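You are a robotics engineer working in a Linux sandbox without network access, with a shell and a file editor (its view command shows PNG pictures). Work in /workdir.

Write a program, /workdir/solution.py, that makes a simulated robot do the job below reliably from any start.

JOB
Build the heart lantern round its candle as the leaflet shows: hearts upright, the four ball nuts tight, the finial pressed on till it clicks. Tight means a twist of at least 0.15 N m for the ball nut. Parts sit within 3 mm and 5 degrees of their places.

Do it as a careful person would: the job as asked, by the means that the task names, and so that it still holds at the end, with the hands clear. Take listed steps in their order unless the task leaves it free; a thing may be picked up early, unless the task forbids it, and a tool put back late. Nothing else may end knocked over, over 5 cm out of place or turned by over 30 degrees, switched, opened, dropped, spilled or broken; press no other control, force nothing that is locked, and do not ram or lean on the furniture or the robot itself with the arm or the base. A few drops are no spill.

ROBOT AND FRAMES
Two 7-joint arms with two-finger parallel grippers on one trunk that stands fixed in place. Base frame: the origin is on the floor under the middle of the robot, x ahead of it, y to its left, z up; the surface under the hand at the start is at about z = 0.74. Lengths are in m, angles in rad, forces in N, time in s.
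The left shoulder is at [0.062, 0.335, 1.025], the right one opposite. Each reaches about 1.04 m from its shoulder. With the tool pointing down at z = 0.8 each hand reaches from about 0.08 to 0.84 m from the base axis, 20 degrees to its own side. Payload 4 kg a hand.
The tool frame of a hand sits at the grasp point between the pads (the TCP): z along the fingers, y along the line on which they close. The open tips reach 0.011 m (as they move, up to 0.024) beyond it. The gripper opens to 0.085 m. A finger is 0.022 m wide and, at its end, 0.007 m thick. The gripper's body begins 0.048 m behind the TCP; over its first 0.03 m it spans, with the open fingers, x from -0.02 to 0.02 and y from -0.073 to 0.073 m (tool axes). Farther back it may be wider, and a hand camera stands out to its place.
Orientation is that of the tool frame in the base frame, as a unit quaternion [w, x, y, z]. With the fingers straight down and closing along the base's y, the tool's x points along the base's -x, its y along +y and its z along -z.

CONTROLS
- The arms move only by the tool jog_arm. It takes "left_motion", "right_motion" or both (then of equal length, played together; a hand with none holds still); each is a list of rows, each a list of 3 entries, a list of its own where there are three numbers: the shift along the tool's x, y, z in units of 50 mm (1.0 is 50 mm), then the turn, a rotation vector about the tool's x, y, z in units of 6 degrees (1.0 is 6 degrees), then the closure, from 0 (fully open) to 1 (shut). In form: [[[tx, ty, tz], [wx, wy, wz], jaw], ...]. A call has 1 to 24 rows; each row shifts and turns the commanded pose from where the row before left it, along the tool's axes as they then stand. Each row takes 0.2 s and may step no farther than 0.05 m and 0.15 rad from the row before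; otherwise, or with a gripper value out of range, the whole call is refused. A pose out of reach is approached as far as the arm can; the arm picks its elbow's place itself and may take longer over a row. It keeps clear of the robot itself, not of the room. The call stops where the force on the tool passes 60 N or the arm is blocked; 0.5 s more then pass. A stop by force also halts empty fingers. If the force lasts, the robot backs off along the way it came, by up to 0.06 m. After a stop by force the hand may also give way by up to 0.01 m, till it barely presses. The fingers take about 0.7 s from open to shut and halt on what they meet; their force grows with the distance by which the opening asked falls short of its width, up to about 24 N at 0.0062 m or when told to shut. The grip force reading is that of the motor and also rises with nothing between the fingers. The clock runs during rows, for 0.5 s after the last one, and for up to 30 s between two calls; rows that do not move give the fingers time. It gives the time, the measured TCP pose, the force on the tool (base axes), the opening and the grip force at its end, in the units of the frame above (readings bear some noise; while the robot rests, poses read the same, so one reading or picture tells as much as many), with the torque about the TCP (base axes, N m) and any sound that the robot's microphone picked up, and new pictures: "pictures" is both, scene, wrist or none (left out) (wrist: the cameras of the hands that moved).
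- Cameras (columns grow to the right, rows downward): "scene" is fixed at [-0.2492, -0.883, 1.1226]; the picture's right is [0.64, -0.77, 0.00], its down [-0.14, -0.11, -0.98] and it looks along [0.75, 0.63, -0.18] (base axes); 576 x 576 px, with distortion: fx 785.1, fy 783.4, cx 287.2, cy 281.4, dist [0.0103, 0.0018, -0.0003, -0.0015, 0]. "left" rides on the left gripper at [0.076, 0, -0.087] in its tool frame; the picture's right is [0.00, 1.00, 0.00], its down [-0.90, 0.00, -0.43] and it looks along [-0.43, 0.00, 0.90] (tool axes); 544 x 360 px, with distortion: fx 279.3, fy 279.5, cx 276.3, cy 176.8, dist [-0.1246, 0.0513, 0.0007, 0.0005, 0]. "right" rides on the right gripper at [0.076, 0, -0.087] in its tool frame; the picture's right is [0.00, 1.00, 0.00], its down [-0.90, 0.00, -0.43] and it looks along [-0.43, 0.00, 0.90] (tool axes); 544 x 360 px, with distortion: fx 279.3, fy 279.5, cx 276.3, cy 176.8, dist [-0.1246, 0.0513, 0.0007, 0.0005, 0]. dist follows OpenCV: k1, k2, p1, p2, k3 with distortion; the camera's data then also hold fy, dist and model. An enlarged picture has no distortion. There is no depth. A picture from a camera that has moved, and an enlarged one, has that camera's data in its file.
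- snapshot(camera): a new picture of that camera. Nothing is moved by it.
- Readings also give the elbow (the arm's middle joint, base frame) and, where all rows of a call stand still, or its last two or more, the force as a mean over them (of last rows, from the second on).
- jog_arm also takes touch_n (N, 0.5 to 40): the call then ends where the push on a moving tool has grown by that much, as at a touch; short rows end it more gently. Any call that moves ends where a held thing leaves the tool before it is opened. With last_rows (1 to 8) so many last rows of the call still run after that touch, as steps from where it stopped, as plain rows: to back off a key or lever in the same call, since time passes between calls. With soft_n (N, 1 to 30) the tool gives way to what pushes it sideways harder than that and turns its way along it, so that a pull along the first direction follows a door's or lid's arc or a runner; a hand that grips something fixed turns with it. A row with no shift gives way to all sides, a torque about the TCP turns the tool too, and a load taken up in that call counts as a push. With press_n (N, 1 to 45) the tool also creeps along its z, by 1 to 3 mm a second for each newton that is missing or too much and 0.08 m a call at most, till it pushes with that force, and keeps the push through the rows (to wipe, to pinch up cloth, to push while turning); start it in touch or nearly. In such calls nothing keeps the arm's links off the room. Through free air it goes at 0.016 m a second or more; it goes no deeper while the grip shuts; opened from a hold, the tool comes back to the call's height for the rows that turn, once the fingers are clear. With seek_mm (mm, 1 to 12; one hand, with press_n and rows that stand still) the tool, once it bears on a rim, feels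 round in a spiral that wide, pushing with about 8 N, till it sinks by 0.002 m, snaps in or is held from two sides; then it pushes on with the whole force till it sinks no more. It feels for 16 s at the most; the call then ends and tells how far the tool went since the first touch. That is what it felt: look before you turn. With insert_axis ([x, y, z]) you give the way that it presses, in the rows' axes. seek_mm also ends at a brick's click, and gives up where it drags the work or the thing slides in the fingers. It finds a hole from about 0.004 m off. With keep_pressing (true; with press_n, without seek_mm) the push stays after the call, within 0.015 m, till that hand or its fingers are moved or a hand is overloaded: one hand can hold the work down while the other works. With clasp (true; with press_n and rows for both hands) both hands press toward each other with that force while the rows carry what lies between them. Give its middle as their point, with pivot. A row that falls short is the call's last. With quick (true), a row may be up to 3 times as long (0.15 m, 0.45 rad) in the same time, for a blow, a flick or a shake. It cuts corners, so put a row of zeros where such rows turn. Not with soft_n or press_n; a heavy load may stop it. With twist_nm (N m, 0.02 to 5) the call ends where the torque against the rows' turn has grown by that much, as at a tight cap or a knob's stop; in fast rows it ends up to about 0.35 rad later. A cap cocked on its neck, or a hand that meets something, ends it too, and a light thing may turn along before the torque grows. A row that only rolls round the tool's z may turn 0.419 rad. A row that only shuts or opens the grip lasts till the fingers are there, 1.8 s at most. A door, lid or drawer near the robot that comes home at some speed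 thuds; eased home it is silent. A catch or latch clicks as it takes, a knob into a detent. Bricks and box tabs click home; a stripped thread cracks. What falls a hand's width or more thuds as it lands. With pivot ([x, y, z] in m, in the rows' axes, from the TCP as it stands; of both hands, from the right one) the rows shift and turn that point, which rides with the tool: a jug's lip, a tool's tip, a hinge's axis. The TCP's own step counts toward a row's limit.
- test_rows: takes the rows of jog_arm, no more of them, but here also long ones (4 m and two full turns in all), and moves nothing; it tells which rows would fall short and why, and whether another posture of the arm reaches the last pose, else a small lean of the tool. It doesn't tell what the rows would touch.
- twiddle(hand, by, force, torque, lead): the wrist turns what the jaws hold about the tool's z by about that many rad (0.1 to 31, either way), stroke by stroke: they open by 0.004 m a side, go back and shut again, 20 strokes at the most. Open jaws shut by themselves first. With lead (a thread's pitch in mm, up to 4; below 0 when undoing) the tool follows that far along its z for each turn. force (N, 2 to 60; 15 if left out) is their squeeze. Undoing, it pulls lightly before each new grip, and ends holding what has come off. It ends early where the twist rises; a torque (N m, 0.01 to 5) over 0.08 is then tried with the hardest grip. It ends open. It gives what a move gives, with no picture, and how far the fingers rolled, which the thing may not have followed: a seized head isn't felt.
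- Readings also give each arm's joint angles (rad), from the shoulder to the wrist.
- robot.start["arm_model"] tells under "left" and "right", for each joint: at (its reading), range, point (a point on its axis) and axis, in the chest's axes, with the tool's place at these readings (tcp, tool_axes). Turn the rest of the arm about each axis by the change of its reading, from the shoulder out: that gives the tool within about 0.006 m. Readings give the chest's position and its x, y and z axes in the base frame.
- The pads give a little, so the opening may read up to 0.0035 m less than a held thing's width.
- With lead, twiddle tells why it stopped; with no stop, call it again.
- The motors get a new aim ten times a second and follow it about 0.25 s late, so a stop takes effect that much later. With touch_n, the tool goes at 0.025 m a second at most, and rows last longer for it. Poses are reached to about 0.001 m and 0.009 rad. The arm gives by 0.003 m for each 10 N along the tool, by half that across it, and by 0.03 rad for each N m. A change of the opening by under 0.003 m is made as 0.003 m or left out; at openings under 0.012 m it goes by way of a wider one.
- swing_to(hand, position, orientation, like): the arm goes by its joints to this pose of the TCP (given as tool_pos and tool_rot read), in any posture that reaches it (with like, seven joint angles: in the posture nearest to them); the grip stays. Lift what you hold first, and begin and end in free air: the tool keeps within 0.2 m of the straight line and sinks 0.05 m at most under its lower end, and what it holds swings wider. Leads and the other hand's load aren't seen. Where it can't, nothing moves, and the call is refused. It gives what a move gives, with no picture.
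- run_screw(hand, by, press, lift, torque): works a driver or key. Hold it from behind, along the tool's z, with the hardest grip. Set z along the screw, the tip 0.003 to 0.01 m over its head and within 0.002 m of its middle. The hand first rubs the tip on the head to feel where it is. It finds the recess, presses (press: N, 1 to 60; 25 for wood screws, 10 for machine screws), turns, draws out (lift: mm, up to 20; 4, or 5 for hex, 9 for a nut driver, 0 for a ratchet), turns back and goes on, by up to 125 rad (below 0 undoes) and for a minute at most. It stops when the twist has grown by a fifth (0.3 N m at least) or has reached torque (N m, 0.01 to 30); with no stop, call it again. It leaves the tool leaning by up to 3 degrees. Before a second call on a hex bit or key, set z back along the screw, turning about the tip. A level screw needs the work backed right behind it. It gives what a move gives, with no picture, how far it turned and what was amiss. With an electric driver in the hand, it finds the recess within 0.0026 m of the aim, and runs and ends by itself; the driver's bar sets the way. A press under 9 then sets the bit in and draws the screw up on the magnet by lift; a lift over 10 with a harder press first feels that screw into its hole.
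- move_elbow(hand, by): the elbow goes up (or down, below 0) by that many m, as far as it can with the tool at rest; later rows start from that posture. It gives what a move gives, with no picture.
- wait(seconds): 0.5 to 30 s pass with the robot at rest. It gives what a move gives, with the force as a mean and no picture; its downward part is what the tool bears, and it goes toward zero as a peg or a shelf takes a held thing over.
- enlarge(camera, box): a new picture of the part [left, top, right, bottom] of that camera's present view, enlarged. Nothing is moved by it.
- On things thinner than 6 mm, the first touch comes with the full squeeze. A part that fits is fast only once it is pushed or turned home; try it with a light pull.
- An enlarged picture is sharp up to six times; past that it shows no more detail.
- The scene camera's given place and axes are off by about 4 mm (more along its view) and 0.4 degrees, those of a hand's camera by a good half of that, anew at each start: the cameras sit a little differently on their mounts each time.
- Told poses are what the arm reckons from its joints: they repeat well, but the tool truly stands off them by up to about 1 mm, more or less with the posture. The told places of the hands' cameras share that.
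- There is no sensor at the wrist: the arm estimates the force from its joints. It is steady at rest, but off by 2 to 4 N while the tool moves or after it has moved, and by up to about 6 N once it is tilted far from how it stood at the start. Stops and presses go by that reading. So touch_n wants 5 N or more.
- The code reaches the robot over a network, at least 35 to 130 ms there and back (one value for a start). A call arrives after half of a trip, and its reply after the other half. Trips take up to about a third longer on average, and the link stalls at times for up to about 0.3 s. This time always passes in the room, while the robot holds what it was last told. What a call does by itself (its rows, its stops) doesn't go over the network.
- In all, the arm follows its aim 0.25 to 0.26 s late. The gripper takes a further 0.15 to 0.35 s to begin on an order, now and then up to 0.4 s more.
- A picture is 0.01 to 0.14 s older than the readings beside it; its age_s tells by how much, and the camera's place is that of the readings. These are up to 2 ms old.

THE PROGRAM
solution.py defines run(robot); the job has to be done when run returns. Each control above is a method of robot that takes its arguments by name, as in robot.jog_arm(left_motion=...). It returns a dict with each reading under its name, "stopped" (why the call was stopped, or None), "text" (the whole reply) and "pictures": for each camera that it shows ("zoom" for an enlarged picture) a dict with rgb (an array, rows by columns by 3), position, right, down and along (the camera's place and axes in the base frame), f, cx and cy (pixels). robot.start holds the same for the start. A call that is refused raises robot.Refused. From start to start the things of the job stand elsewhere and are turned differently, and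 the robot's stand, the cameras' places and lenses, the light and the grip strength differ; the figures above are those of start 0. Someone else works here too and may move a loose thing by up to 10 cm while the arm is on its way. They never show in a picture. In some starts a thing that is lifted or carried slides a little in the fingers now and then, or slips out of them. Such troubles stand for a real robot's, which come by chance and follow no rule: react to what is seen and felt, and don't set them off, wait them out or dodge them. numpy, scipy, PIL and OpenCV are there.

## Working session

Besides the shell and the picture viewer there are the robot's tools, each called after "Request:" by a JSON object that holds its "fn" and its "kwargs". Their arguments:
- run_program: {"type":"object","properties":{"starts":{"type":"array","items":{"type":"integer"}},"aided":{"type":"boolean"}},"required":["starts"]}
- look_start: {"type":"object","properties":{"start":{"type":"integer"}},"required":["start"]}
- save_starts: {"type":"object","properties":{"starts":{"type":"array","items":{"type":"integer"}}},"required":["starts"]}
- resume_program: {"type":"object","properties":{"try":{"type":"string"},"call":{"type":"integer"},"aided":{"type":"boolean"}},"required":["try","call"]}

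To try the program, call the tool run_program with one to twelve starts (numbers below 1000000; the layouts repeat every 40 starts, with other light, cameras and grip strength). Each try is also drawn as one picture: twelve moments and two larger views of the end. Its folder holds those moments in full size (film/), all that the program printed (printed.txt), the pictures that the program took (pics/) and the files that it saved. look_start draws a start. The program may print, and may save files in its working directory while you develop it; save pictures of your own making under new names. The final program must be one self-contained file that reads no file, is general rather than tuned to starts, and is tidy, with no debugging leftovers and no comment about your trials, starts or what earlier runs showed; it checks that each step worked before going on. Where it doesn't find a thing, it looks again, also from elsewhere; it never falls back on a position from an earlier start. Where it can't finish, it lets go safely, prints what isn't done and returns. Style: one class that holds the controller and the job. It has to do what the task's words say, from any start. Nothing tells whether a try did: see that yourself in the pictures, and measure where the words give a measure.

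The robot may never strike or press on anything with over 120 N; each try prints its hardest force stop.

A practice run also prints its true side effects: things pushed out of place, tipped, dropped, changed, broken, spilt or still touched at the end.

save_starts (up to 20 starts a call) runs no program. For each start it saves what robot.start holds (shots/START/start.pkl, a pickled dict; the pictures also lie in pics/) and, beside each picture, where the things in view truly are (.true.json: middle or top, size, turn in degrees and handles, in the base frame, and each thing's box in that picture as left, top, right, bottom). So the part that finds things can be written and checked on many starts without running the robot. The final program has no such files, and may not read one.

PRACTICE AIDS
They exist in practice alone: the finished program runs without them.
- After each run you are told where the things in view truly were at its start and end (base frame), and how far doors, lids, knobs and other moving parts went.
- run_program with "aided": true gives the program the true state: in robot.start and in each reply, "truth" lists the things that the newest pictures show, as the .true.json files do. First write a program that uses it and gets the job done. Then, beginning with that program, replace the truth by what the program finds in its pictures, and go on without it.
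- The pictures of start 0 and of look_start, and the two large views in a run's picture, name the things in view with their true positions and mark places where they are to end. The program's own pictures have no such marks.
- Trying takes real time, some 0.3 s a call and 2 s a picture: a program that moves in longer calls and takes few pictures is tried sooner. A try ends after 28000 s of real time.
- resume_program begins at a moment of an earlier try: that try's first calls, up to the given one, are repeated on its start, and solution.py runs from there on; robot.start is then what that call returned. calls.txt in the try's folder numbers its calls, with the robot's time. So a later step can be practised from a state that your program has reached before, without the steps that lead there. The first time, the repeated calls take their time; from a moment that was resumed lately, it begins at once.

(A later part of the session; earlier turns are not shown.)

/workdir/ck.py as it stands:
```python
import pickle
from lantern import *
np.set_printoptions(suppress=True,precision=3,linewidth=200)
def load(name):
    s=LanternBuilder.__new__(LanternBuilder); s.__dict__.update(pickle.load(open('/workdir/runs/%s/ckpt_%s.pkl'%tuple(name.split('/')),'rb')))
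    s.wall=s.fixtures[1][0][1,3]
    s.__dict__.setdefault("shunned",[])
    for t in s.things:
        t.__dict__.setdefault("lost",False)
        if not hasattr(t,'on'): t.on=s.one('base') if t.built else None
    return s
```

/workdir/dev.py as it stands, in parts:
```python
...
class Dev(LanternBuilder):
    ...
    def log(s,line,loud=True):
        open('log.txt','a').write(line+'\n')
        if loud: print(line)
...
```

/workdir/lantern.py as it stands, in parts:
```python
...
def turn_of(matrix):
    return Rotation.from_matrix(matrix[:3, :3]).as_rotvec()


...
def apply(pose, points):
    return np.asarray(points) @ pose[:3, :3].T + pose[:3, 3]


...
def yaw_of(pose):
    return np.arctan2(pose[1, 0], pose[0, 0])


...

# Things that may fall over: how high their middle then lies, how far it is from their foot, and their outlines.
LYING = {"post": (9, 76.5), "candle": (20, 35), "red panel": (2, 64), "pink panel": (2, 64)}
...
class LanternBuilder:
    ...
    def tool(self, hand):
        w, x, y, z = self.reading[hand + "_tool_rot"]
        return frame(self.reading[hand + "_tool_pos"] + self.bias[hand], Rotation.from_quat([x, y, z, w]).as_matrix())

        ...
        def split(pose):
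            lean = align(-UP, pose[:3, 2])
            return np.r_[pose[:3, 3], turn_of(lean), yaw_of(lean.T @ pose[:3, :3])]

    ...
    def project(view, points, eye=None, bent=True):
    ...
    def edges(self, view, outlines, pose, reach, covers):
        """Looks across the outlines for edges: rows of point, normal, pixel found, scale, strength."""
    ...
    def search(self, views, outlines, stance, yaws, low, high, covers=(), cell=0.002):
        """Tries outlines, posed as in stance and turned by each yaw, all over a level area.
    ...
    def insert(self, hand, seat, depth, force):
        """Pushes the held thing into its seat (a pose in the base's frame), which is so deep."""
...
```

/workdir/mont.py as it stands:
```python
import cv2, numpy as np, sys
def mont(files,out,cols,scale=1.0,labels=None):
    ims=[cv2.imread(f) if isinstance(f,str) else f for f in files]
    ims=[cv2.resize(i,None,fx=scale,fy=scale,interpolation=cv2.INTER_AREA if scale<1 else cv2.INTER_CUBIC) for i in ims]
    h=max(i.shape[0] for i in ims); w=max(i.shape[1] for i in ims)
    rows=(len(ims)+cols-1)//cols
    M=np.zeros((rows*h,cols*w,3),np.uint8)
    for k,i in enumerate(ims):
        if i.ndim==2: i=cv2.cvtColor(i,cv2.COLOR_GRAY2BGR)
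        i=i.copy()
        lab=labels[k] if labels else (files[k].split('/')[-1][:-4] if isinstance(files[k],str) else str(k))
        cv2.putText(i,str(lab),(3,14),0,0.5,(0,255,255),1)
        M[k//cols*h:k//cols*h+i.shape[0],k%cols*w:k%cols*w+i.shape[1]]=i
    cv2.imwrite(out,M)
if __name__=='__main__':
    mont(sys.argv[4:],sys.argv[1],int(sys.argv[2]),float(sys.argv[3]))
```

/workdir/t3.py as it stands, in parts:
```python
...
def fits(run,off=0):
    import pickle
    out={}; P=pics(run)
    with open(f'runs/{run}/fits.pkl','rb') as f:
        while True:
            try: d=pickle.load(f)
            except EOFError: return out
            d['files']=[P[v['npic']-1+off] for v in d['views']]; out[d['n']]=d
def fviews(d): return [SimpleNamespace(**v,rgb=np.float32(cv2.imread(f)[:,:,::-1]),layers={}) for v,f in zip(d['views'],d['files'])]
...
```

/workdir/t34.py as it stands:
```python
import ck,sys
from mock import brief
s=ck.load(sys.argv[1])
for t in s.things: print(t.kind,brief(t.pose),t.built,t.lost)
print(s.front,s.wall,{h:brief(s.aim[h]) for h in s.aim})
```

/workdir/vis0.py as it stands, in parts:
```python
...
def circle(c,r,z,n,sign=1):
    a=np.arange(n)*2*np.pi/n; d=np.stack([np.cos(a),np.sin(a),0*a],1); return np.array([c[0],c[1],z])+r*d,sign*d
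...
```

```bash
cd /workdir && cat > t42.py <<'E'
import t3,sys
from lantern import *
S=t3.S
run,n=sys.argv[1],int(sys.argv[2]); d=t3.fits(run)[n]; views=t3.fviews(d); ims=[]
for v in views:
    im=cv2.resize(v.rgb[:,:,::-1].astype(np.uint8),None,fx=1,fy=1)
    rows=S.edges(v,d['outlines'],d['out'][0],0.001,d['covers'])
    for P,r in zip(S.project(v,apply(d['out'][0],rows[:,:3])),rows):
        ok=r[8]>5 and abs((P-r[5:7])@r[3:5])*r[7]<max(.0005,.8*r[7])
        cv2.circle(im,tuple(np.int32(P*16)),12,(0,255,0) if ok else (255,0,255),-1,cv2.LINE_AA,4)
    ims.append(im[:357]); print(np.round(v.tool[:3,3]*1e3,1),np.degrees(yaw_of(v.tool)).round())
cv2.imwrite('v/a.png',np.hstack(ims))
E
python3 t42.py 037_start177 100; grep -h "calibrate" runs/037_start177/log.txt; python3 - <<'E'
import pickle,numpy as np,sys
sys.path.insert(0,'/workdir')
from lantern import *
for k in (177,176,172,169,179,174):
    d=pickle.load(open(f'/workdir/runs/037_start{k}/ckpt_the_roof.pkl','rb'))
    print(k,[ (np.round(m[:3,3]*1e3,1),np.round(np.degrees(turn_of(m)),2)) for m in d['mount'].values()])
E
```

```text
[467.1 244.4 834.2] -133.0
[467.  244.9 834.7] -13.0
[466.8 244.9 834.2] 108.0
  fit1 calibrate #40 (652.6,-38.6,740.0) y-36.0 t0.0 d [-1.4  0.4  0. ] q0.88
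  fit2 calibrate #55 (652.8,-38.1,740.0) y-36.5 t0.0 d [0.2 0.5 0. ] q1.00
177 [(array([0.1, 1. , 1. ]), array([ 0.06, -0.16, -0.32])), (array([-0.6,  0.4, -0.7]), array([-0.29,  0.01,  0.12]))]
176 [(array([-2.6, -0.4, -3.5]), array([-0.15,  0.04, -0.09])), (array([ 0.2, -0.8,  1.2]), array([-0.15,  0.05,  0.05]))]
172 [(array([ 0.4, -2.3,  2.3]), array([ 0.01, -0.01,  0.27])), (array([-0.2,  0.7, -6.1]), array([-0.11,  0.03,  0.08]))]
169 [(array([-1.7, -0.7, -2.8]), array([-0.19,  0.16, -0.04])), (array([-0.8, -1.3, -6.6]), array([0.04, 0.11, 0.61]))]
179 [(array([-0.9, -1.2,  0.2]), array([-0.3 , -0.13, -0.08])), (array([0.7, 1.7, 1.1]), array([-0.46,  0.14,  0.19]))]
174 [(array([ 0.9,  2.1, -6.7]), array([-0.16,  0.04, -0.07])), (array([ 1.1,  3.4, -0.9]), array([-0.29, -0.11,  0.03]))]
```

View /workdir/v/a.png

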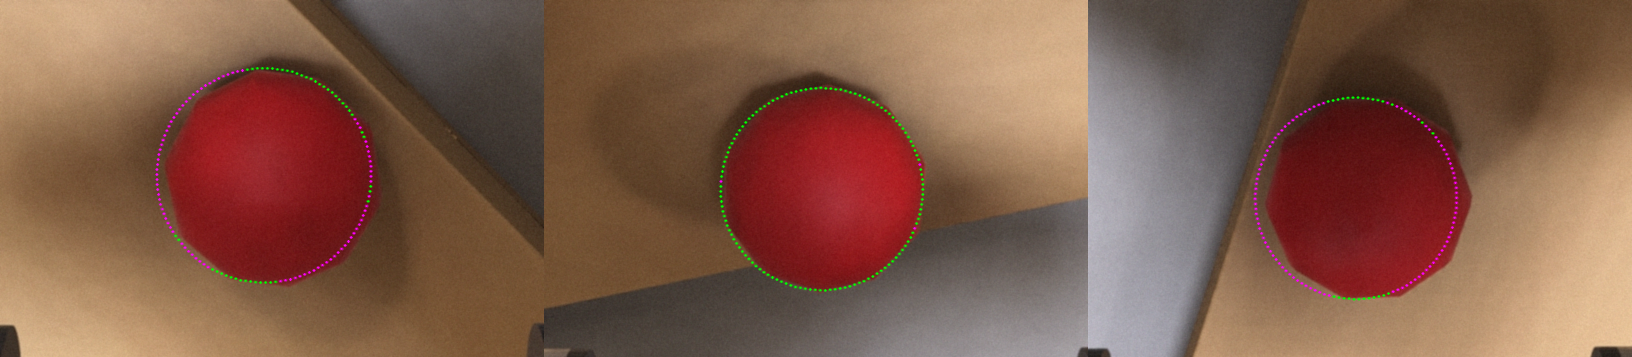

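```bash
cd /workdir && sed -i 's/cv2.imwrite(.v\/a.png.,np.hstack(ims))/cv2.imwrite("v\/a.png",np.hstack(ims) if len(ims)<4 else np.vstack([np.hstack(ims[:2]),np.hstack(ims[2:4])]))/' t42.py && python3 t42.py 037_start177 1; grep -h "calibrate" runs/03[2-7]*/log.txt | grep -o "q[01]\.[0-9]*" | sort | uniq -c | awk '{printf "%s:%s ",$2,$1}'; python3 -c "
import cv2; a=cv2.imread('v/a.png'); cv2.imwrite('v/a.png',cv2.resize(a,None,fx=1.4,fy=1.4,interpolation=cv2.INTER_CUBIC))"
```

```text
[591.5 -68.  910.3] -0.0
[612.  -26.  939.9] -80.0
[624.8   1.6 939.6] 0.0
[611.1 -51.5 939.9] 80.0
q0.79:1 q0.86:2 q0.88:1 q0.89:2 q0.91:1 q0.93:2 q0.94:2 q0.97:1 q0.98:5 q0.99:26 q1.00:55 
```

View /workdir/v/a.png

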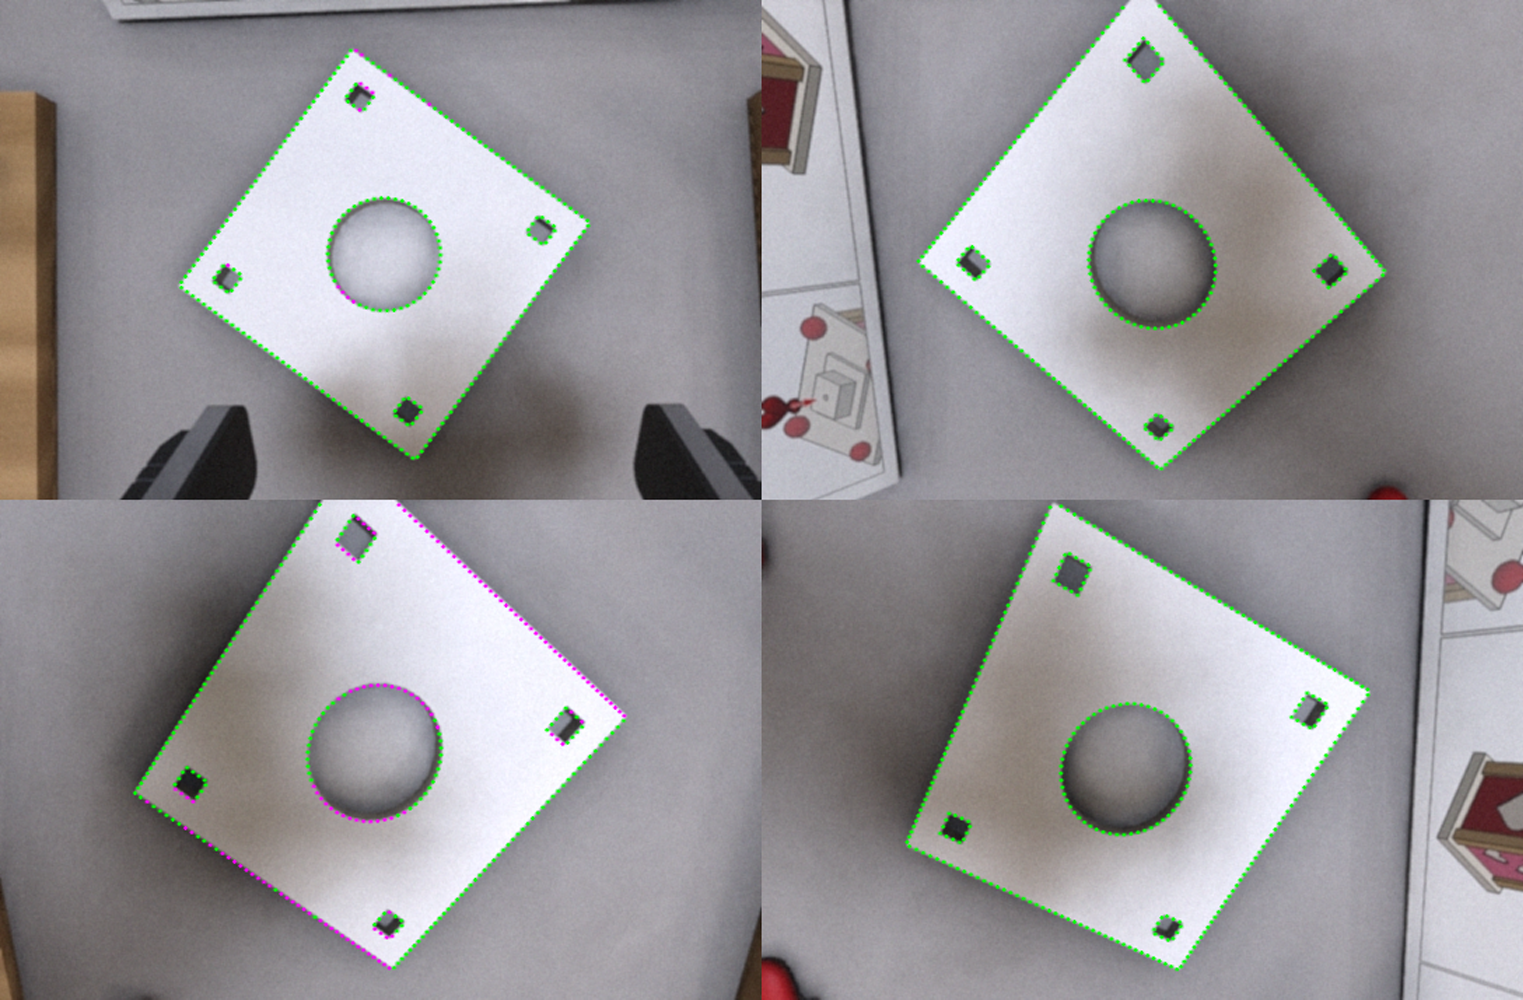

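```bash
cd /workdir && for k in 178 179; do grep "TROUBLE\|RECOVERED\|EXAMINE\|CKPT nut" runs/037_start$k/log.txt | cut -c1-150 | head -16; echo; done; python3 t34.py 037_start178/trouble | head -30
```

```text
  EXAMINE #315 (535.8,178.7,749.0) y0.0 t0.0 tilt 0
== CKPT nut_1 call 344 t 693.1 real 1616
  EXAMINE #359 (478.3,345.8,764.0) y0.0 t0.0 tilt 0
== CKPT nut_2 call 388 t 948.4 real 2391
  EXAMINE #404 (369.3,418.3,749.0) y0.0 t0.0 tilt 0
  TROUBLE #404 there is no room or reach to take the nut | attempt>advance>fit_nut>take>grasp
  EXAMINE #426 (369.4,418.3,749.0) y0.0 t0.0 tilt 0
  TROUBLE #426 there is no room or reach to take the nut | attempt>advance>fit_nut>take>grasp
  EXAMINE #449 (369.3,418.2,749.0) y0.0 t0.0 tilt 0
  TROUBLE #449 there is no room or reach to take the nut | attempt>advance>fit_nut>take>grasp
  EXAMINE #472 (369.3,418.3,749.0) y0.0 t0.0 tilt 0
  TROUBLE #472 there is no room or reach to take the nut | attempt>advance>fit_nut>take>grasp
  EXAMINE #495 (369.3,418.2,749.0) y0.0 t0.0 tilt 0
  TROUBLE #495 there is no room or reach to take the nut | attempt>advance>fit_nut>take>grasp
  EXAMINE #518 (369.4,418.3,749.0) y0.0 t0.0 tilt 0
  TROUBLE #518 there is no room or reach to take the nut | attempt>advance>fit_nut>take>grasp

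  EXAMINE #356 (489.9,180.3,764.0) y0.0 t0.0 tilt 0
== CKPT nut_1 call 385 t 788.9 real 1819
  EXAMINE #402 (508.5,239.6,764.0) y0.0 t0.0 tilt 0
== CKPT nut_2 call 431 t 1041.2 real 2560
  EXAMINE #448 (408.6,278.4,749.0) y0.0 t0.0 tilt 0
  TROUBLE #505 a nut couldn't be set on its stud | stretch>attempt>advance>fit_nut>set_on_stud
  EXAMINE #530 (408.8,279.1,749.0) y0.0 t0.0 tilt 0
  TROUBLE #590 a nut couldn't be set on its stud | stretch>attempt>advance>fit_nut>set_on_stud
  EXAMINE #616 (408.3,280.3,749.0) y0.0 t0.0 tilt 0
== CKPT nut_3 call 646 t 1457.5 real 3797
  EXAMINE #662 (637.0,369.3,749.0) y0.0 t0.0 tilt 0
  TROUBLE #669 there is no room or reach to take the nut | attempt>advance>fit_nut>take>grasp
  EXAMINE #692 (637.1,369.2,749.0) y0.0 t0.0 tilt 0
== CKPT nut_4 call 720 t 1737.8 real 4664
  TROUBLE #826 the finial isn't where it was | stage>shift>take>grasp>spot
  RECOVERED finial #827-847 (734.0,-93.7,747.0) y-86.5 t87.7 -> (778.3,-135.6,747.8) y80.5 t87.7

panel rack (553,-276,740) y-7 t0 None False
post rack (526,398,740) y6 t0 None False
leaflet (741,9,740) y0 t31 None False
post (445,-54,746) y-0 t0 post 1 False
post (555,-54,746) y90 t0 post 2 False
post (555,56,746) y180 t0 post 3 False
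post (445,56,746) y-90 t0 post 4 False
red panel (555,1,758) y-90 t0 red panel 1 False
pink panel (500,-54,758) y-0 t0 pink panel 1 False
red panel (445,1,758) y-90 t0 red panel 2 False
pink panel (500,56,758) y180 t0 pink panel 2 False
roof (500,1,888) y-0 t0 the roof False
base (500,1,740) y-0 t0 the base False
cup (500,1,745) y-90 t0 the cup False
candle (500,1,749) y-0 t0 the candle False
finial (670,121,747) y-80 t88 None False
nut (445,-54,905) y-0 t0 nut 1 False
nut (467,465,764) y0 t0 None False
nut (369,418,749) y0 t0 None False
nut (555,-54,905) y-0 t0 nut 2 False
0.3490000000000004 0.6810000000000005 {'left': '(369,418,819) y135 t0', 'right': '(450,-385,1080) y-0 t0'}
```

```bash
cd /workdir && grep -n "TROUBLE\|RECOVERED\|CKPT" runs/037_start167/log.txt | cut -c1-170 | head -30;  grep -n "TROUBLE\|RECOVERED\|CKPT\|confirm\|locate red" runs/037_start160/log.txt | cut -c1-170 | tail -40 | head -24
```

```text
48:== CKPT finding_the_parts call 56 t 84.9 real 115
82:== CKPT the_base call 86 t 138.6 real 205
105:== CKPT the_cup call 104 t 165.8 real 253
128:== CKPT the_candle call 122 t 193.3 real 303
152:== CKPT post_1 call 141 t 223.1 real 363
174:== CKPT post_2 call 158 t 249.2 real 418
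196:== CKPT post_3 call 175 t 273.7 real 474
235:== CKPT post_4 call 204 t 311.7 real 574
253:  TROUBLE #218 the post isn't where it was | attempt>advance>fit_panel>find_grooves>spot
254:== CKPT trouble1 call 219 t 334.2 real 614
268:  RECOVERED base #219-233 (497.2,1.8,740.0) y2.5 t0.0 -> (495.3,3.5,740.4) y2.4 t0.0
308:  RECOVERED post #219-270 (554.5,-50.8,822.5) y92.5 t0.0 -> (528.5,41.6,766.9) y-142.6 t90.0
309:  TROUBLE #270 there is no room or reach to take the post | turn_over>stage>shift>take>grasp
310:== CKPT trouble2 call 271 t 423.8 real 813
311:  TROUBLE #271 there is no room or reach to take the post | turn_over>stage>shift>take>grasp
312:== CKPT trouble3 call 272 t 423.8 real 818
313:  TROUBLE #272 there is no room or reach to take the post | turn_over>stage>shift>take>grasp
314:== CKPT trouble4 call 273 t 423.8 real 822
315:  TROUBLE #273 there is no room or reach to take the post | turn_over>stage>shift>take>grasp
316:== CKPT trouble5 call 274 t 423.8 real 825
317:  TROUBLE #274 there is no room or reach to take the post | turn_over>stage>shift>take>grasp
318:== CKPT trouble call 277 t 423.8 real 830
329:== CKPT end call 287 t 451.2 real 859
47:== CKPT finding_the_parts call 55 t 88.9 real 118
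70:  TROUBLE #75 the finial isn't where it was | put_aside>shift>take>grasp>spot
71:== CKPT trouble1 call 76 t 122.4 real 163
90:  fit7 confirm #99 (633.3,98.9,747.7) y-27.5 t87.7 d [0.6 0.3 0.7] q0.90
91:  RECOVERED finial #76-99 (558.7,93.6,747.0) y-38.4 t87.7 -> (633.3,98.9,747.7) y-27.5 t87.7
136:== CKPT the_base call 139 t 223.7 real 328
160:== CKPT the_cup call 158 t 254.8 real 385
186:== CKPT the_candle call 177 t 281.5 real 429
210:== CKPT post_1 call 196 t 309.3 real 489
237:== CKPT post_2 call 216 t 337.1 real 548
261:== CKPT post_3 call 235 t 365.5 real 608
288:== CKPT post_4 call 257 t 399.0 real 678
297:  locate red panel 0.70 (726.1,-356.5,743.0) y-87.4 t0.0
304:  TROUBLE #271 the red panel slipped from the fingers | carry>settle>travel>follow>check_hold
305:== CKPT trouble2 call 272 t 424.6 real 713
313:  locate red panel 0.80 (726.5,-356.7,743.0) y93.0 t0.0
320:  locate red panel 0.53 (726.2,-355.6,765.2) y93.3 t0.0
321:  fit41 confirm #291 (725.2,-356.3,764.0) y93.4 t0.0 d [-1.  -0.6 -1.2] q0.35
328:  locate red panel 0.74 (725.5,-355.7,743.0) y93.0 t0.0
329:  fit42 confirm #300 (725.2,-356.1,742.3) y93.5 t0.0 d [-0.3 -0.3 -0.7] q0.75
336:  locate red panel 0.54 (725.0,-356.0,743.0) y93.0 t0.0
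350:  locate red panel 0.76 (726.0,-356.0,743.0) y93.0 t0.0
351:  fit45 confirm #326 (725.3,-356.0,742.4) y93.5 t0.0 d [-0.7 -0.  -0.6] q0.74
358:  locate red panel 0.47 (725.0,-358.0,743.0) y93.0 t0.0
```

```bash
cd /workdir && sed -n '153,254p' runs/037_start167/log.txt | grep -v "locate\|move_elbow" | cut -c1-150
```

```text
  #142 t224 l  (434.6,-45.7,942.7) y0.3 t0.3 F [0.3, -0.7, -1.9] Mz -0.12 w35.1 q0.2,-0.7   
  #143 t226 l  (581.4,143.8,942.3) y-44.2 t0.2 F [1.0, 0.0, -1.4] Mz -0.08 w35.1 q0.0,0.4   
  #144 t229 l  (727.9,332.5,942.5) y-89.1 t0.2 F [1.4, -0.5, -1.5] Mz -0.05 w35.1 q-0.1,1.5   
  fit20 spot #145 (726.7,333.6,743.0) y91.4 t0.0 d [0.  0.1 0. ] q0.95
  #146 t230 l  (726.9,333.4,926.7) y-88.5 t0.3 F [1.1, -1.0, 0.7] Mz 0.18 w35.1 q-0.1,1.5   
  #147 t233 l  (727.2,332.7,882.7) y-88.5 t0.3 F [1.4, 0.0, 1.7] Mz 0.14 w35.1 q-0.1,1.5 {'touch_n': 8.0}  
  #148 t234 l  (727.1,332.7,882.7) y-88.5 t0.2 F [1.4, 0.0, 1.7] Mz 0.15 w18.1 q-0.1,1.5   
  #149 t236 l  (726.9,333.0,898.1) y-88.5 t0.2 F [1.3, -1.1, -3.3] Mz -0.27 w18.1 q-0.1,1.5   
  #150 t238 l  (727.1,333.5,1029.2) y-88.6 t3.0 F [0.8, -1.2, -0.5] Mz -0.02 w18.1 q-0.1,1.5   
  #151 t241 l  (545.4,-46.5,1029.9) y-90.0 t0.3 F [1.4, 0.2, -1.1] Mz -0.15 w18.1 q-0.2,0.9   
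  #152 t242 l  (545.6,-46.1,909.8) y-89.9 t0.2 F [0.4, -1.0, -0.2] Mz -0.19 w18.1 q-0.1,0.9   
  fit21 spot #153 (490.3,9.0,740.0) y0.2 t0.0 d [-0.3 -0.4  0. ] q1.00
  fit22 sight #154 (545.7,-46.2,768.8) y90.2 t0.4 d [ 0.1 -0.3 -1.2] q0.89
  fit23 sight #154 (545.7,-46.2,768.6) y90.2 t0.5 d [ 0.1 -0.3 -0.2] q0.88
  SIGHT #154 post [ 0.3 -0.1  1.2] 0.2deg q0.89
  #155 t244 l  (545.3,-46.2,903.1) y-89.9 t0.2 F [1.4, -0.2, 0.1] Mz -0.06 w18.1 q-0.1,0.9   
  #156 t246 l  (545.8,-46.7,887.3) y-89.8 t0.2 F [0.9, 1.2, 11.1] Mz 0.01 w18.1 q-0.1,0.8 {'touch_n': 15}  
  #157 t248 l  (545.6,-46.4,887.3) y-89.8 t0.2 F [1.5, 0.4, 1.2] Mz -0.03 w35.1 q-0.1,0.8   
  #158 t249 l  (545.5,-46.0,930.9) y-89.8 t0.2 F [1.3, -0.9, -1.5] Mz -0.32 w35.1 q-0.1,0.9   
== CKPT post_2 call 158 t 249.2 real 418
  #159 t250 l  (545.3,-46.2,942.4) y-89.8 t0.2 F [1.1, -0.2, -0.6] Mz -0.23 w35.1 q-0.1,0.9   
  #160 t253 l  (725.7,391.7,943.0) y-89.0 t0.1 F [0.9, 0.0, -0.2] Mz -0.01 w35.1 q-0.1,1.6   
  fit24 spot #161 (725.8,391.5,743.0) y91.3 t0.0 d [ 0.  -0.1  0. ] q0.96
  #162 t255 l  (725.7,391.7,926.8) y-89.0 t0.2 F [0.6, -0.2, 0.6] Mz 0.05 w35.1 q-0.1,1.6   
  #163 t257 l  (725.6,391.4,882.5) y-88.5 t0.2 F [0.8, 0.1, 1.9] Mz 0.11 w35.1 q-0.1,1.6 {'touch_n': 8.0}  
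  #164 t258 l  (725.5,391.4,882.4) y-88.5 t0.3 F [0.7, 0.1, 1.9] Mz 0.11 w18.1 q-0.1,1.6   
  #165 t259 l  (726.2,390.9,898.8) y-88.5 t0.2 F [1.0, -0.3, -2.3] Mz -0.26 w18.1 q-0.1,1.6   
  #166 t261 l  (726.0,391.0,1029.0) y-88.6 t2.9 F [1.4, -1.3, -0.1] Mz 0.08 w18.1 q-0.1,1.6   
  #167 t263 l  (636.1,227.6,1029.7) y-44.4 t0.1 F [1.2, -0.6, 0.2] Mz -0.16 w18.1 q-0.0,0.6   
  #168 t265 l  (545.0,64.1,1029.1) y0.0 t0.5 F [1.6, -0.1, -0.5] Mz -0.07 w18.1 q0.1,-0.4   
  #169 t267 l  (545.2,64.2,908.6) y-0.1 t0.5 F [1.3, -0.7, -0.7] Mz -0.09 w18.1 q0.1,-0.4   
  fit25 spot #170 (490.4,8.9,740.0) y0.2 t0.0 d [ 0.1 -0.1  0. ] q0.99
  fit26 sight #171 (544.6,64.5,769.9) y179.8 t0.2 d [ 0.1  0.1 -0. ] q0.80
  fit27 sight #171 (544.6,64.5,769.9) y179.8 t0.2 d [ 0.1  0.1 -0. ] q0.80
  SIGHT #171 post [ 0.1 -0.1  0. ] 0.2deg q0.80
  #172 t269 l  (545.8,64.0,902.1) y-0.1 t0.5 F [1.5, -0.9, 1.5] Mz 0.0 w18.1 q0.1,-0.4   
  #173 t270 l  (547.3,63.0,886.3) y-0.1 t0.4 F [2.6, -3.5, 4.4] Mz -0.01 w18.1 q0.1,-0.4 {'touch_n': 15}  
  #174 t272 l  (546.7,62.2,884.9) y-0.2 t0.3 F [0.9, -0.7, 1.6] Mz -0.01 w34.9 q0.1,-0.4   
  #175 t274 l  (546.2,64.7,930.0) y-0.2 t0.3 F [1.2, -0.1, -1.8] Mz -0.22 w35.1 q0.1,-0.4   
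== CKPT post_3 call 175 t 273.7 real 474
  #176 t275 l  (545.9,64.5,943.0) y-0.2 t0.3 F [0.4, -0.4, 0.1] Mz -0.09 w34.9 q0.1,-0.4   
  #177 t277 l  (642.0,271.8,943.8) y48.9 t0.4 F [0.8, -0.5, -0.4] Mz -0.04 w35.1 q0.3,-0.8   
  #178 t279 l  (724.0,450.2,944.1) y91.1 t0.2 F [1.0, -0.7, -0.8] Mz -0.14 w35.1 q0.4,-1.3   
  fit28 spot #179 (725.3,448.9,743.0) y91.5 t0.0 d [-0.  -0.1  0. ] q0.91
  #180 t280 l  (725.7,449.2,927.0) y91.6 t0.3 F [0.6, -0.2, 1.2] Mz 0.1 w34.9 q0.4,-1.3   
  #181 t283 l  (725.4,448.6,882.2) y91.6 t0.3 F [1.9, -0.7, 1.1] Mz 0.04 w34.9 q0.4,-1.3 {'touch_n': 8.0}  
  #182 t284 l  (725.8,448.8,883.1) y91.6 t0.3 F [0.9, -0.9, 0.7] Mz -0.08 w18.1 q0.4,-1.3   
  #183 t285 l  (725.4,448.8,898.8) y91.6 t0.2 F [0.9, -0.8, -2.3] Mz -0.15 w18.1 q0.4,-1.3   
  #184 t287 l  (725.0,448.9,1030.2) y91.7 t4.9 F [1.4, -1.0, -1.6] Mz -0.05 w18.1 q0.4,-1.3   
  #185 t289 l  (667.1,371.9,1029.5) y55.1 t0.3 F [1.6, 0.3, -1.7] Mz -0.05 w18.1 q0.4,-0.8   
  #186 t290 l  (609.2,294.9,1029.6) y19.3 t0.3 F [1.2, 0.5, -0.8] Mz -0.12 w18.1 q0.3,-0.3   
  #187 t292 l  (551.4,217.0,1029.4) y-17.5 t0.2 F [1.3, 0.0, -0.9] Mz -0.14 w18.1 q0.1,0.1   
  #188 t294 l  (493.5,140.3,1029.6) y-53.6 t0.3 F [1.5, 1.0, -0.8] Mz -0.13 w18.1 q-0.1,0.5   
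  #189 t296 l  (435.5,63.1,1029.2) y-89.7 t0.3 F [1.3, -0.1, -0.3] Mz -0.19 w18.1 q-0.2,0.9   
  #190 t298 l  (436.0,63.6,909.0) y-89.6 t0.3 F [1.7, 0.1, -0.6] Mz -0.14 w18.1 q-0.2,0.8   
  fit29 spot #191 (495.4,3.1,740.0) y2.4 t0.0 d [0.3 0.2 0. ] q0.73
  fit30 sight #192 (436.5,62.6,769.1) y-89.6 t0.5 d [ 0.2 -0.1  0.4] q0.94
  fit31 sight #192 (436.5,62.6,769.1) y-89.6 t0.5 d [ 0.2 -0.1  0.4] q0.94
  SIGHT #192 post [ 0.1 -0.2 -0.4] 0.3deg q0.94
  #193 t300 l  (439.0,55.5,909.0) y-87.7 t0.1 F [1.0, 0.3, -0.2] Mz -0.03 w18.1 q-0.2,0.8   
  fit32 sight #194 (439.1,55.6,769.7) y-87.7 t0.2 d [ 0.   0.1 -0.1] q0.95
  fit33 sight #194 (439.1,55.6,769.7) y-87.7 t0.2 d [ 0.   0.1 -0.1] q0.95
  SIGHT #194 post [-0.1 -0.   0.1] 0.0deg q0.95
  #195 t301 l  (438.3,55.2,901.6) y-87.7 t0.3 F [0.9, 0.0, 1.8] Mz 0.03 w18.1 q-0.2,0.8   
  #196 t303 l  (438.0,55.7,897.8) y-87.7 t0.3 F [1.6, -0.7, 0.6] Mz -0.08 w18.1 q-0.2,0.8 {'touch_n': 15} STOP 4: touch 
  #197 t304 l  (438.1,55.5,910.5) y-87.7 t0.2 F [1.2, -0.1, -1.7] Mz -0.32 w18.1 q-0.2,0.8   
  #198 t305 l  (438.1,55.4,910.4) y-87.7 t0.1 F [1.3, -0.1, -1.8] Mz -0.32 w18.1 q-0.2,0.8   
  fit34 spot #199 (495.5,3.3,740.0) y2.4 t0.0 d [0.1 0.2 0. ] q0.80
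  fit35 sight #200 (437.6,56.4,770.4) y-87.7 t0.5 d [-1.   1.1  0.2] q0.92
  fit36 sight #200 (437.6,56.5,770.1) y-87.6 t0.5 d [-0.9  0.   1.1] q0.92
  SIGHT #200 post [-1.2  0.9 -0.2] 0.7deg q0.92
  #201 t307 l  (440.3,54.9,900.7) y-87.7 t0.3 F [-0.3, 0.0, 0.0] Mz 0.06 w18.1 q-0.2,0.8   
  #202 t309 l  (439.4,55.1,886.2) y-87.7 t0.3 F [0.0, -0.1, 2.2] Mz 0.07 w18.1 q-0.2,0.8 {'touch_n': 15} STOP 5: touch 
  #203 t310 l  (439.4,55.1,886.2) y-87.7 t0.3 F [0.4, -0.3, 1.7] Mz 0.07 w35.1 q-0.2,0.8   
  #204 t312 l  (439.2,54.9,936.5) y-87.7 t0.3 F [0.0, -0.2, -2.4] Mz -0.34 w35.1 q-0.2,0.8   
== CKPT post_4 call 204 t 311.7 real 574
  #205 t314 l  (439.8,55.0,1079.8) y-87.7 t0.3 F [0.3, -0.1, -0.8] Mz -0.13 w35.1 q-0.2,0.8   
  #206 t316 l  (445.4,220.0,1080.0) y-43.7 t0.2 F [1.3, -1.2, -0.5] Mz -0.19 w35.1 q-0.0,0.5   
  #207 t318 l  (450.3,385.8,1080.6) y0.3 t0.1 F [1.0, -1.8, -0.6] Mz -0.11 w35.1 q0.2,0.2   
  #208 t321 r  (706.6,-318.2,1080.5) y88.5 t4.0 F [-0.6, -0.1, -1.2] Mz -0.01 w20.4 q-0.0,1.5   
  #209 t323 r  (707.3,-317.1,918.7) y88.9 t0.2 F [1.0, 0.8, -1.6] Mz 0.21 w20.4 q-0.0,1.5   
  fit37 spot #210 (679.6,-317.7,743.0) y-91.8 t0.0 d [0.4 0.5 0. ] q0.88
  #211 t324 r  (679.7,-318.0,898.9) y88.2 t0.2 F [-1.1, 1.0, -0.5] Mz 0.19 w20.4 q-0.1,1.5   
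  #212 t327 r  (678.9,-317.4,857.0) y88.4 t0.1 F [1.0, -0.8, -0.6] Mz -0.01 w20.4 q-0.0,1.5 {'touch_n': 8.0}  
  #213 t328 r  (679.6,-317.7,857.8) y88.4 t0.1 F [1.1, -0.6, -0.6] Mz 0.14 w4.1 q-0.0,1.5   
  #214 t330 r  (679.4,-317.7,887.6) y88.4 t0.2 F [-0.1, -0.3, -2.6] Mz 0.06 w4.1 q-0.0,1.5   
  #215 t331 r  (679.4,-317.8,1054.6) y88.4 t0.1 F [1.3, -0.2, -2.3] Mz 0.05 w4.1 q-0.0,1.5   
  #216 t334 r  (514.6,4.0,1055.5) y94.3 t0.5 F [1.1, -0.3, -2.1] Mz 0.03 w4.1 q-0.1,1.0   
  fit38 spot #217 (497.2,1.8,740.0) y2.5 t0.0 d [ 0.5 -0.3  0. ] q0.89
  fit39 spot #218 (550.3,-52.9,746.0) y88.7 t0.0 d [ 0.8 -0.1  0. ] q0.22
  TROUBLE #218 the post isn't where it was | attempt>advance>fit_panel>find_grooves>spot
== CKPT trouble1 call 219 t 334.2 real 614
```

```bash
cd /workdir && sed -n '296,352p' runs/037_start160/log.txt | grep -v "move_elbow" | cut -c1-150 | grep -v "^  #.* w-\?0\.[0-9] .*   $"; python3 t42.py 037_start160 42; ls runs/037_start167/fit0[123]*
```

```text
  #265 t416 r  (693.1,-357.2,918.6) y-86.2 t0.0 F [0.6, 0.2, 1.3] Mz 0.07 w21.3 q0.3,-1.3   
  locate red panel 0.70 (726.1,-356.5,743.0) y-87.4 t0.0
  fit40 spot #266 (725.5,-356.9,743.0) y-87.1 t0.0 d [-0.5 -0.4  0. ] q0.85
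  #267 t418 r  (726.0,-357.2,898.8) y-87.0 t0.3 F [0.8, 0.5, 2.2] Mz -0.21 w21.3 q0.3,-1.4   
  #268 t420 r  (726.1,-356.8,857.4) y-87.0 t0.3 F [1.2, -0.3, 2.7] Mz 0.0 w21.3 q0.3,-1.4 {'touch_n': 8.0}  
  #269 t421 r  (725.6,-357.0,857.4) y-86.9 t0.2 F [0.2, -0.6, 2.6] Mz 0.04 w4.0 q0.3,-1.3   
  #270 t423 r  (725.7,-357.6,888.0) y-86.9 t0.1 F [1.2, -0.9, -1.0] Mz -0.13 w4.0 q0.3,-1.4   
  #271 t425 r  (725.6,-357.5,1005.1) y-87.0 t1.1 F [0.3, 0.3, 1.5] Mz -0.07 w0.0 q0.3,-1.4  STOP 4: the held thing left the tool 
  TROUBLE #271 the red panel slipped from the fingers | carry>settle>travel>follow>check_hold
== CKPT trouble2 call 272 t 424.6 real 713
  #273 t429 r  (726.2,-357.6,1062.7) y-86.8 t3.5 F [2.4, -0.9, 0.9] Mz -0.13 w0.0 q-1.0,-1.5   {'right hand out of reach, approached as far as the arm
  locate red panel 0.80 (726.5,-356.7,743.0) y93.0 t0.0
  locate red panel 0.53 (726.2,-355.6,765.2) y93.3 t0.0
  fit41 confirm #291 (725.2,-356.3,764.0) y93.4 t0.0 d [-1.  -0.6 -1.2] q0.35
  locate red panel 0.74 (725.5,-355.7,743.0) y93.0 t0.0
  fit42 confirm #300 (725.2,-356.1,742.3) y93.5 t0.0 d [-0.3 -0.3 -0.7] q0.75
  locate red panel 0.54 (725.0,-356.0,743.0) y93.0 t0.0
  fit43 sight #317 (723.0,-353.3,769.7) y-88.1 t16.3 d [ 1.2  2.2 -4.4] q0.15
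  fit44 sight #317 (724.3,-356.1,768.4) y-86.7 t2.3 d [-3.4 -1.3 -4.5] q0.40
  locate red panel 0.76 (726.0,-356.0,743.0) y93.0 t0.0
  fit45 confirm #326 (725.3,-356.0,742.4) y93.5 t0.0 d [-0.7 -0.  -0.6] q0.74
[ 732.1 -376.5  980.9] -75.0
[ 746.8 -357.   982.3] 0.0
[ 731.9 -337.5  980.9] 75.0
runs/037_start167/fit010_sight.jpg
runs/037_start167/fit011_sight.jpg
runs/037_start167/fit012_spot.jpg
runs/037_start167/fit013_spot.jpg
runs/037_start167/fit014_sight.jpg
runs/037_start167/fit015_sight.jpg
runs/037_start167/fit016_spot.jpg
runs/037_start167/fit017_spot.jpg
runs/037_start167/fit018_sight.jpg
runs/037_start167/fit019_sight.jpg
runs/037_start167/fit020_spot.jpg
runs/037_start167/fit021_spot.jpg
runs/037_start167/fit022_sight.jpg
runs/037_start167/fit023_sight.jpg
runs/037_start167/fit024_spot.jpg
runs/037_start167/fit025_spot.jpg
runs/037_start167/fit026_sight.jpg
runs/037_start167/fit027_sight.jpg
runs/037_start167/fit028_spot.jpg
runs/037_start167/fit029_spot.jpg
runs/037_start167/fit030_sight.jpg
runs/037_start167/fit031_sight.jpg
runs/037_start167/fit032_sight.jpg
runs/037_start167/fit033_sight.jpg
runs/037_start167/fit034_spot.jpg
runs/037_start167/fit035_sight.jpg
runs/037_start167/fit036_sight.jpg
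runs/037_start167/fit037_spot.jpg
runs/037_start167/fit038_spot.jpg
runs/037_start167/fit039_spot.jpg
```

View /workdir/v/a.png

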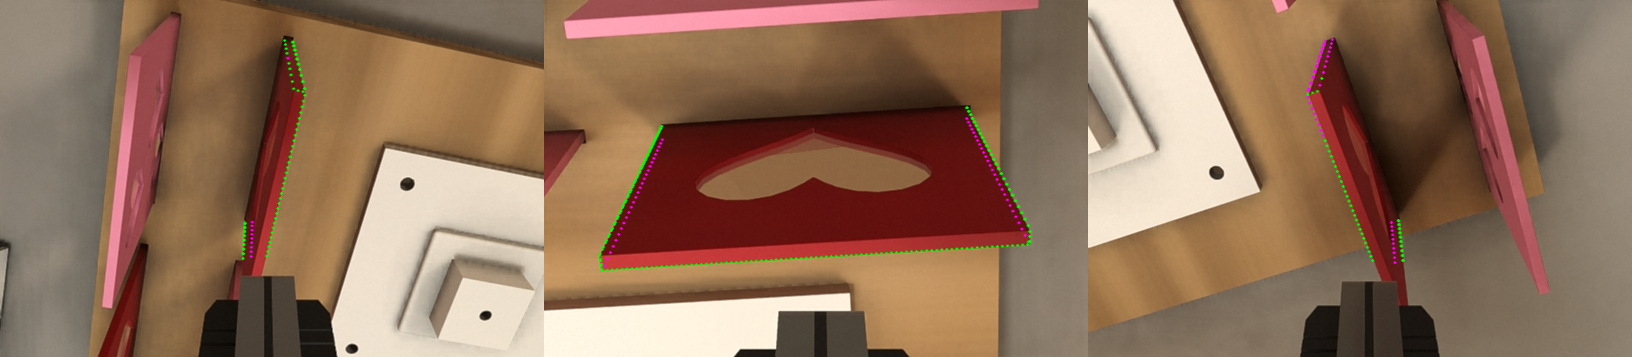

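```bash
cd /workdir && python3 mont.py v/a.png 2 0.85 runs/037_start167/fit025_spot.jpg runs/037_start167/fit027_sight.jpg runs/037_start167/fit029_spot.jpg runs/037_start167/fit038_spot.jpg; ls runs/037_start167/film; grep -v "^  " runs/037_start167/printed.txt | tail
```

```text
00_0s.png
01_25s.png
02_53s.png
03_84s.png
04_111s.png
05_141s.png
06_179s.png
07_222s.png
08_277s.png
09_354s.png
10_427s.png
11_451s.png
GAVE UP in post 2
== CKPT trouble call 277 t 423.8 real 830
== CKPT end call 287 t 451.2 real 859
```

View /workdir/v/a.png

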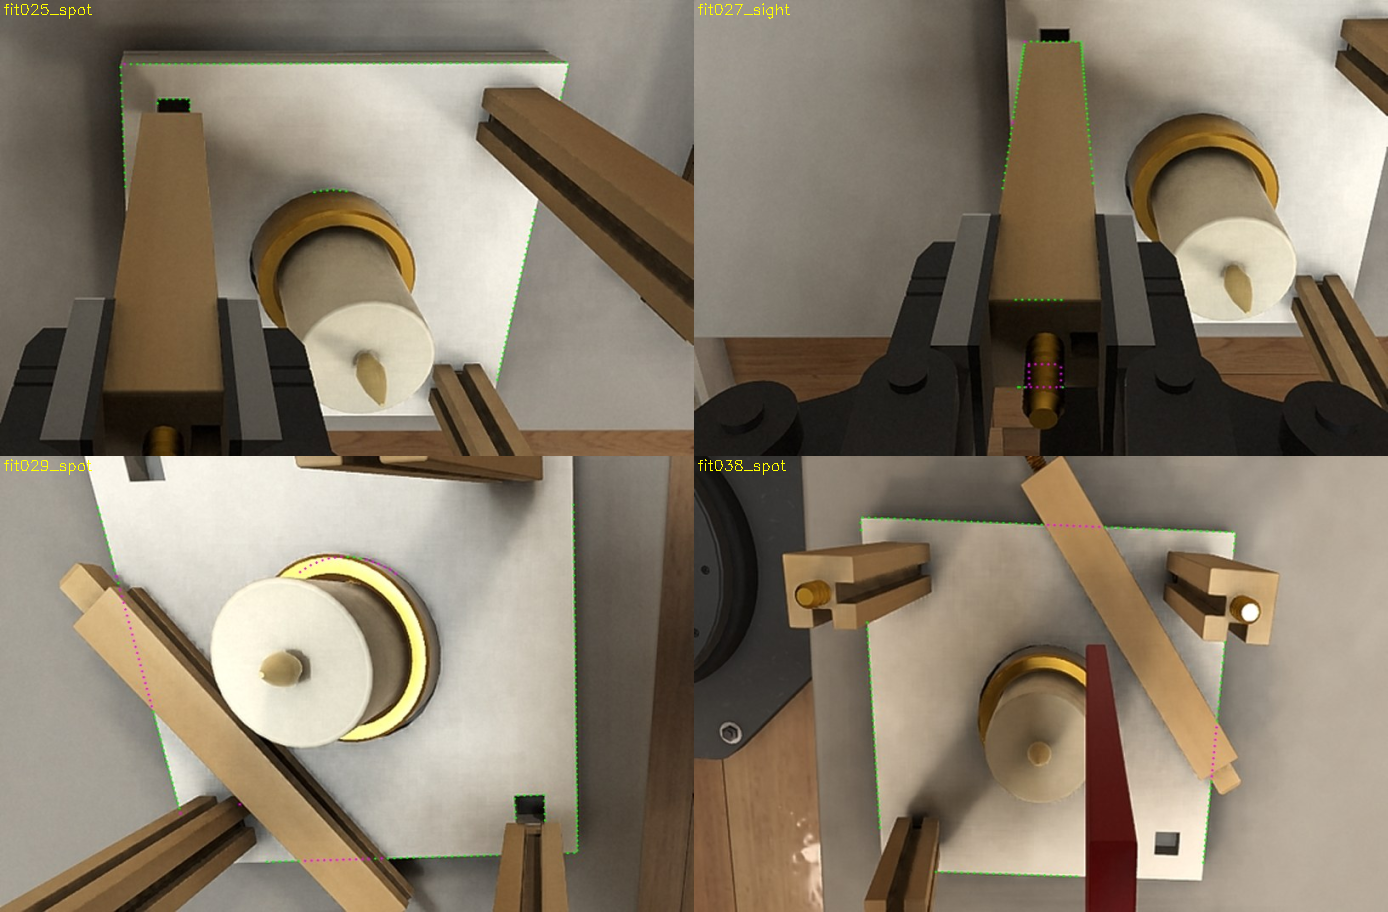

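```bash
cd /workdir && python3 -c "
import cv2,numpy as np
ims=[cv2.imread('runs/037_start167/film/'+f) for f in ('07_222s.png','08_277s.png','09_354s.png')]
print(ims[0].shape); cv2.imwrite('v/a.png',np.hstack(ims))"; sed -n '170,178p' runs/037_start167/calls.txt | cut -c1-250; ls runs/037_start167
```

```text
(400, 640, 3)
170 267.2 s enlarge
171 267.6 s enlarge
172 268.9 s jog_arm
173 270.5 s jog_arm
174 272.3 s jog_arm
175 273.7 s jog_arm
176 274.7 s jog_arm
177 277.1 s jog_arm
178 279.1 s jog_arm
calls.txt
ckpt_end.pkl
ckpt_finding_the_parts.pkl
ckpt_post_1.pkl
ckpt_post_2.pkl
ckpt_post_3.pkl
ckpt_post_4.pkl
ckpt_the_base.pkl
ckpt_the_candle.pkl
ckpt_the_cup.pkl
ckpt_trouble.pkl
ckpt_trouble1.pkl
ckpt_trouble2.pkl
ckpt_trouble3.pkl
ckpt_trouble4.pkl
ckpt_trouble5.pkl
film
film.png
fit001_calibrate.jpg
fit002_calibrate.jpg
fit003_survey.jpg
fit004_survey.jpg
fit005_spot.jpg
fit006_spot.jpg
fit007_spot.jpg
fit008_spot.jpg
fit009_spot.jpg
fit010_sight.jpg
fit011_sight.jpg
fit012_spot.jpg
fit013_spot.jpg
fit014_sight.jpg
fit015_sight.jpg
fit016_spot.jpg
fit017_spot.jpg
fit018_sight.jpg
fit019_sight.jpg
fit020_spot.jpg
fit021_spot.jpg
fit022_sight.jpg
fit023_sight.jpg
fit024_spot.jpg
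fit025_spot.jpg
fit026_sight.jpg
fit027_sight.jpg
fit028_spot.jpg
fit029_spot.jpg
fit030_sight.jpg
fit031_sight.jpg
fit032_sight.jpg
fit033_sight.jpg
fit034_spot.jpg
fit035_sight.jpg
fit036_sight.jpg
fit037_spot.jpg
fit038_spot.jpg
fit039_spot.jpg
fit040_confirm.jpg
fit041_confirm.jpg
fit042_sight.jpg
fit043_sight.jpg
fits.pkl
log.txt
pics
printed.txt
solution.py
```

View /workdir/v/a.png

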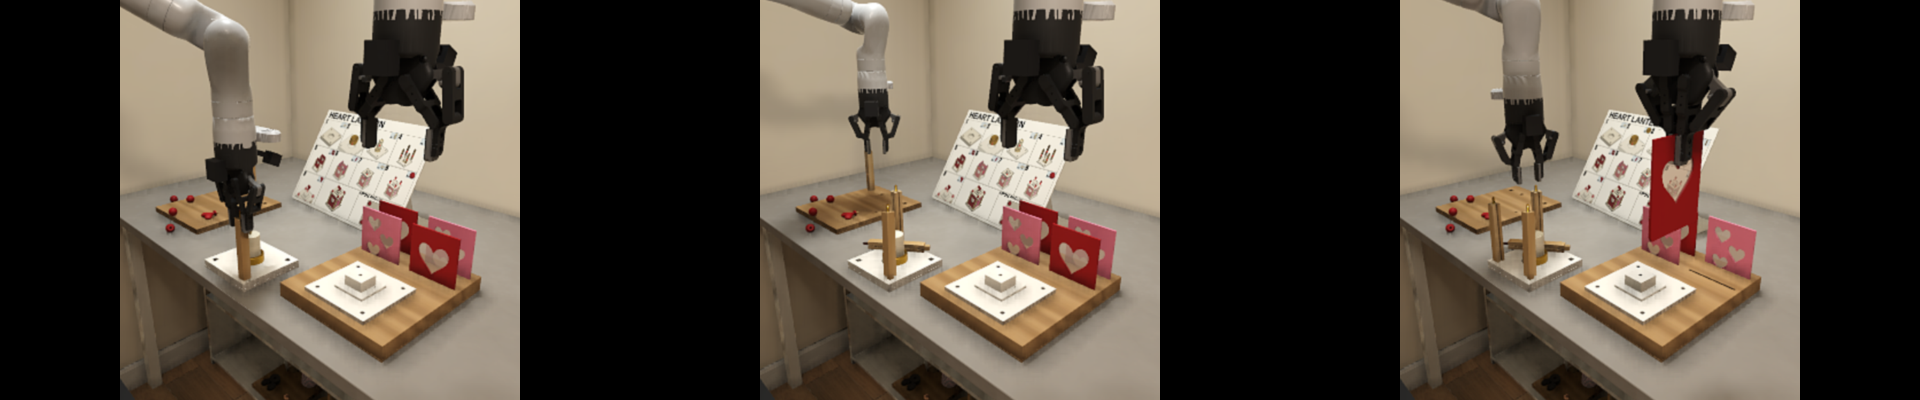

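```bash
cd /workdir && grep -oh "'heard': '[^']*'" runs/*/log.txt | sort | uniq -c; python3 - <<'E'
import glob,re,collections
for f in sorted(glob.glob('runs/03[0-7]*/log.txt')):
    L=open(f).read().split('\n'); last=''; ck=''
    for l in L:
        if 'CKPT' in l and 'trouble' not in l and 'found' not in l: ck=l.split()[2]
        if 'TROUBLE' in l: last=l
        m=re.search(r'RECOVERED (.*) #\S+ \(([-\d.]+),([-\d.]+),.*?\) y([-\d.]+).*-> \(([-\d.]+),([-\d.]+),.*?\) y([-\d.]+)',l)
        if m and "isn't where" in last:
            v=[float(x) for x in m.groups()[1:]]; d=((v[0]-v[3])**2+(v[1]-v[4])**2)**.5
            if d>15: print(f[5:17],m.group(1),'after',ck,round(d),round(v[5]-v[2]),last.split('|')[1])
            last=''
E
```

```text
      9 'heard': 'snap'
     20 'heard': 'thud'
      3 'heard': 'thud, thud'
      1 'heard': 'thud, thud, thud'
031_start19/ nut after finding_the_parts 97 0  put_aside>shift>take>grasp>spot
032_start80/ finial after finding_the_parts 68 5  put_aside>shift>take>grasp>spot
032_start82/ nut after the_roof 73 0  attempt>fit_nut>take>grasp>spot
032_start83/ nut after finding_the_parts 84 0  put_aside>shift>take>grasp>spot
032_start85/ nut after the_roof 95 0  fit_nut>stand_up>examine>examine>spot
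032_start85/ nut after the_roof 24 -180  fit_nut>stand_up>examine>examine>spot
032_start86/ nut after nut_1 73 0  attempt>fit_nut>take>grasp>spot
032_start87/ nut after nut_1 23 -180  fit_nut>stand_up>examine>examine>spot
032_start89/ base after finding_the_parts 63 0  stretch>attempt>place_base>grasp>spot
032_start90/ nut after finding_the_parts 62 0  put_aside>shift>take>grasp>spot
032_start91/ base after finding_the_parts 81 1  stretch>attempt>place_base>grasp>spot
033_start47/ finial after finding_the_parts 101 6  put_aside>shift>take>grasp>spot
033_start51/ nut after the_base 62 -30  <lambda>>stand_up>examine>examine>spot
033_start59/ nut after finding_the_parts 84 0  put_aside>shift>take>grasp>spot
037_start160 finial after finding_the_parts 75 11  put_aside>shift>take>grasp>spot
037_start172 nut after the_roof 74 0  advance>fit_nut>take>grasp>spot
037_start174 nut after the_roof 65 0  put_aside>shift>take>grasp>spot
037_start179 finial after tightening_nut_4 61 167  stage>shift>take>grasp>spot
```

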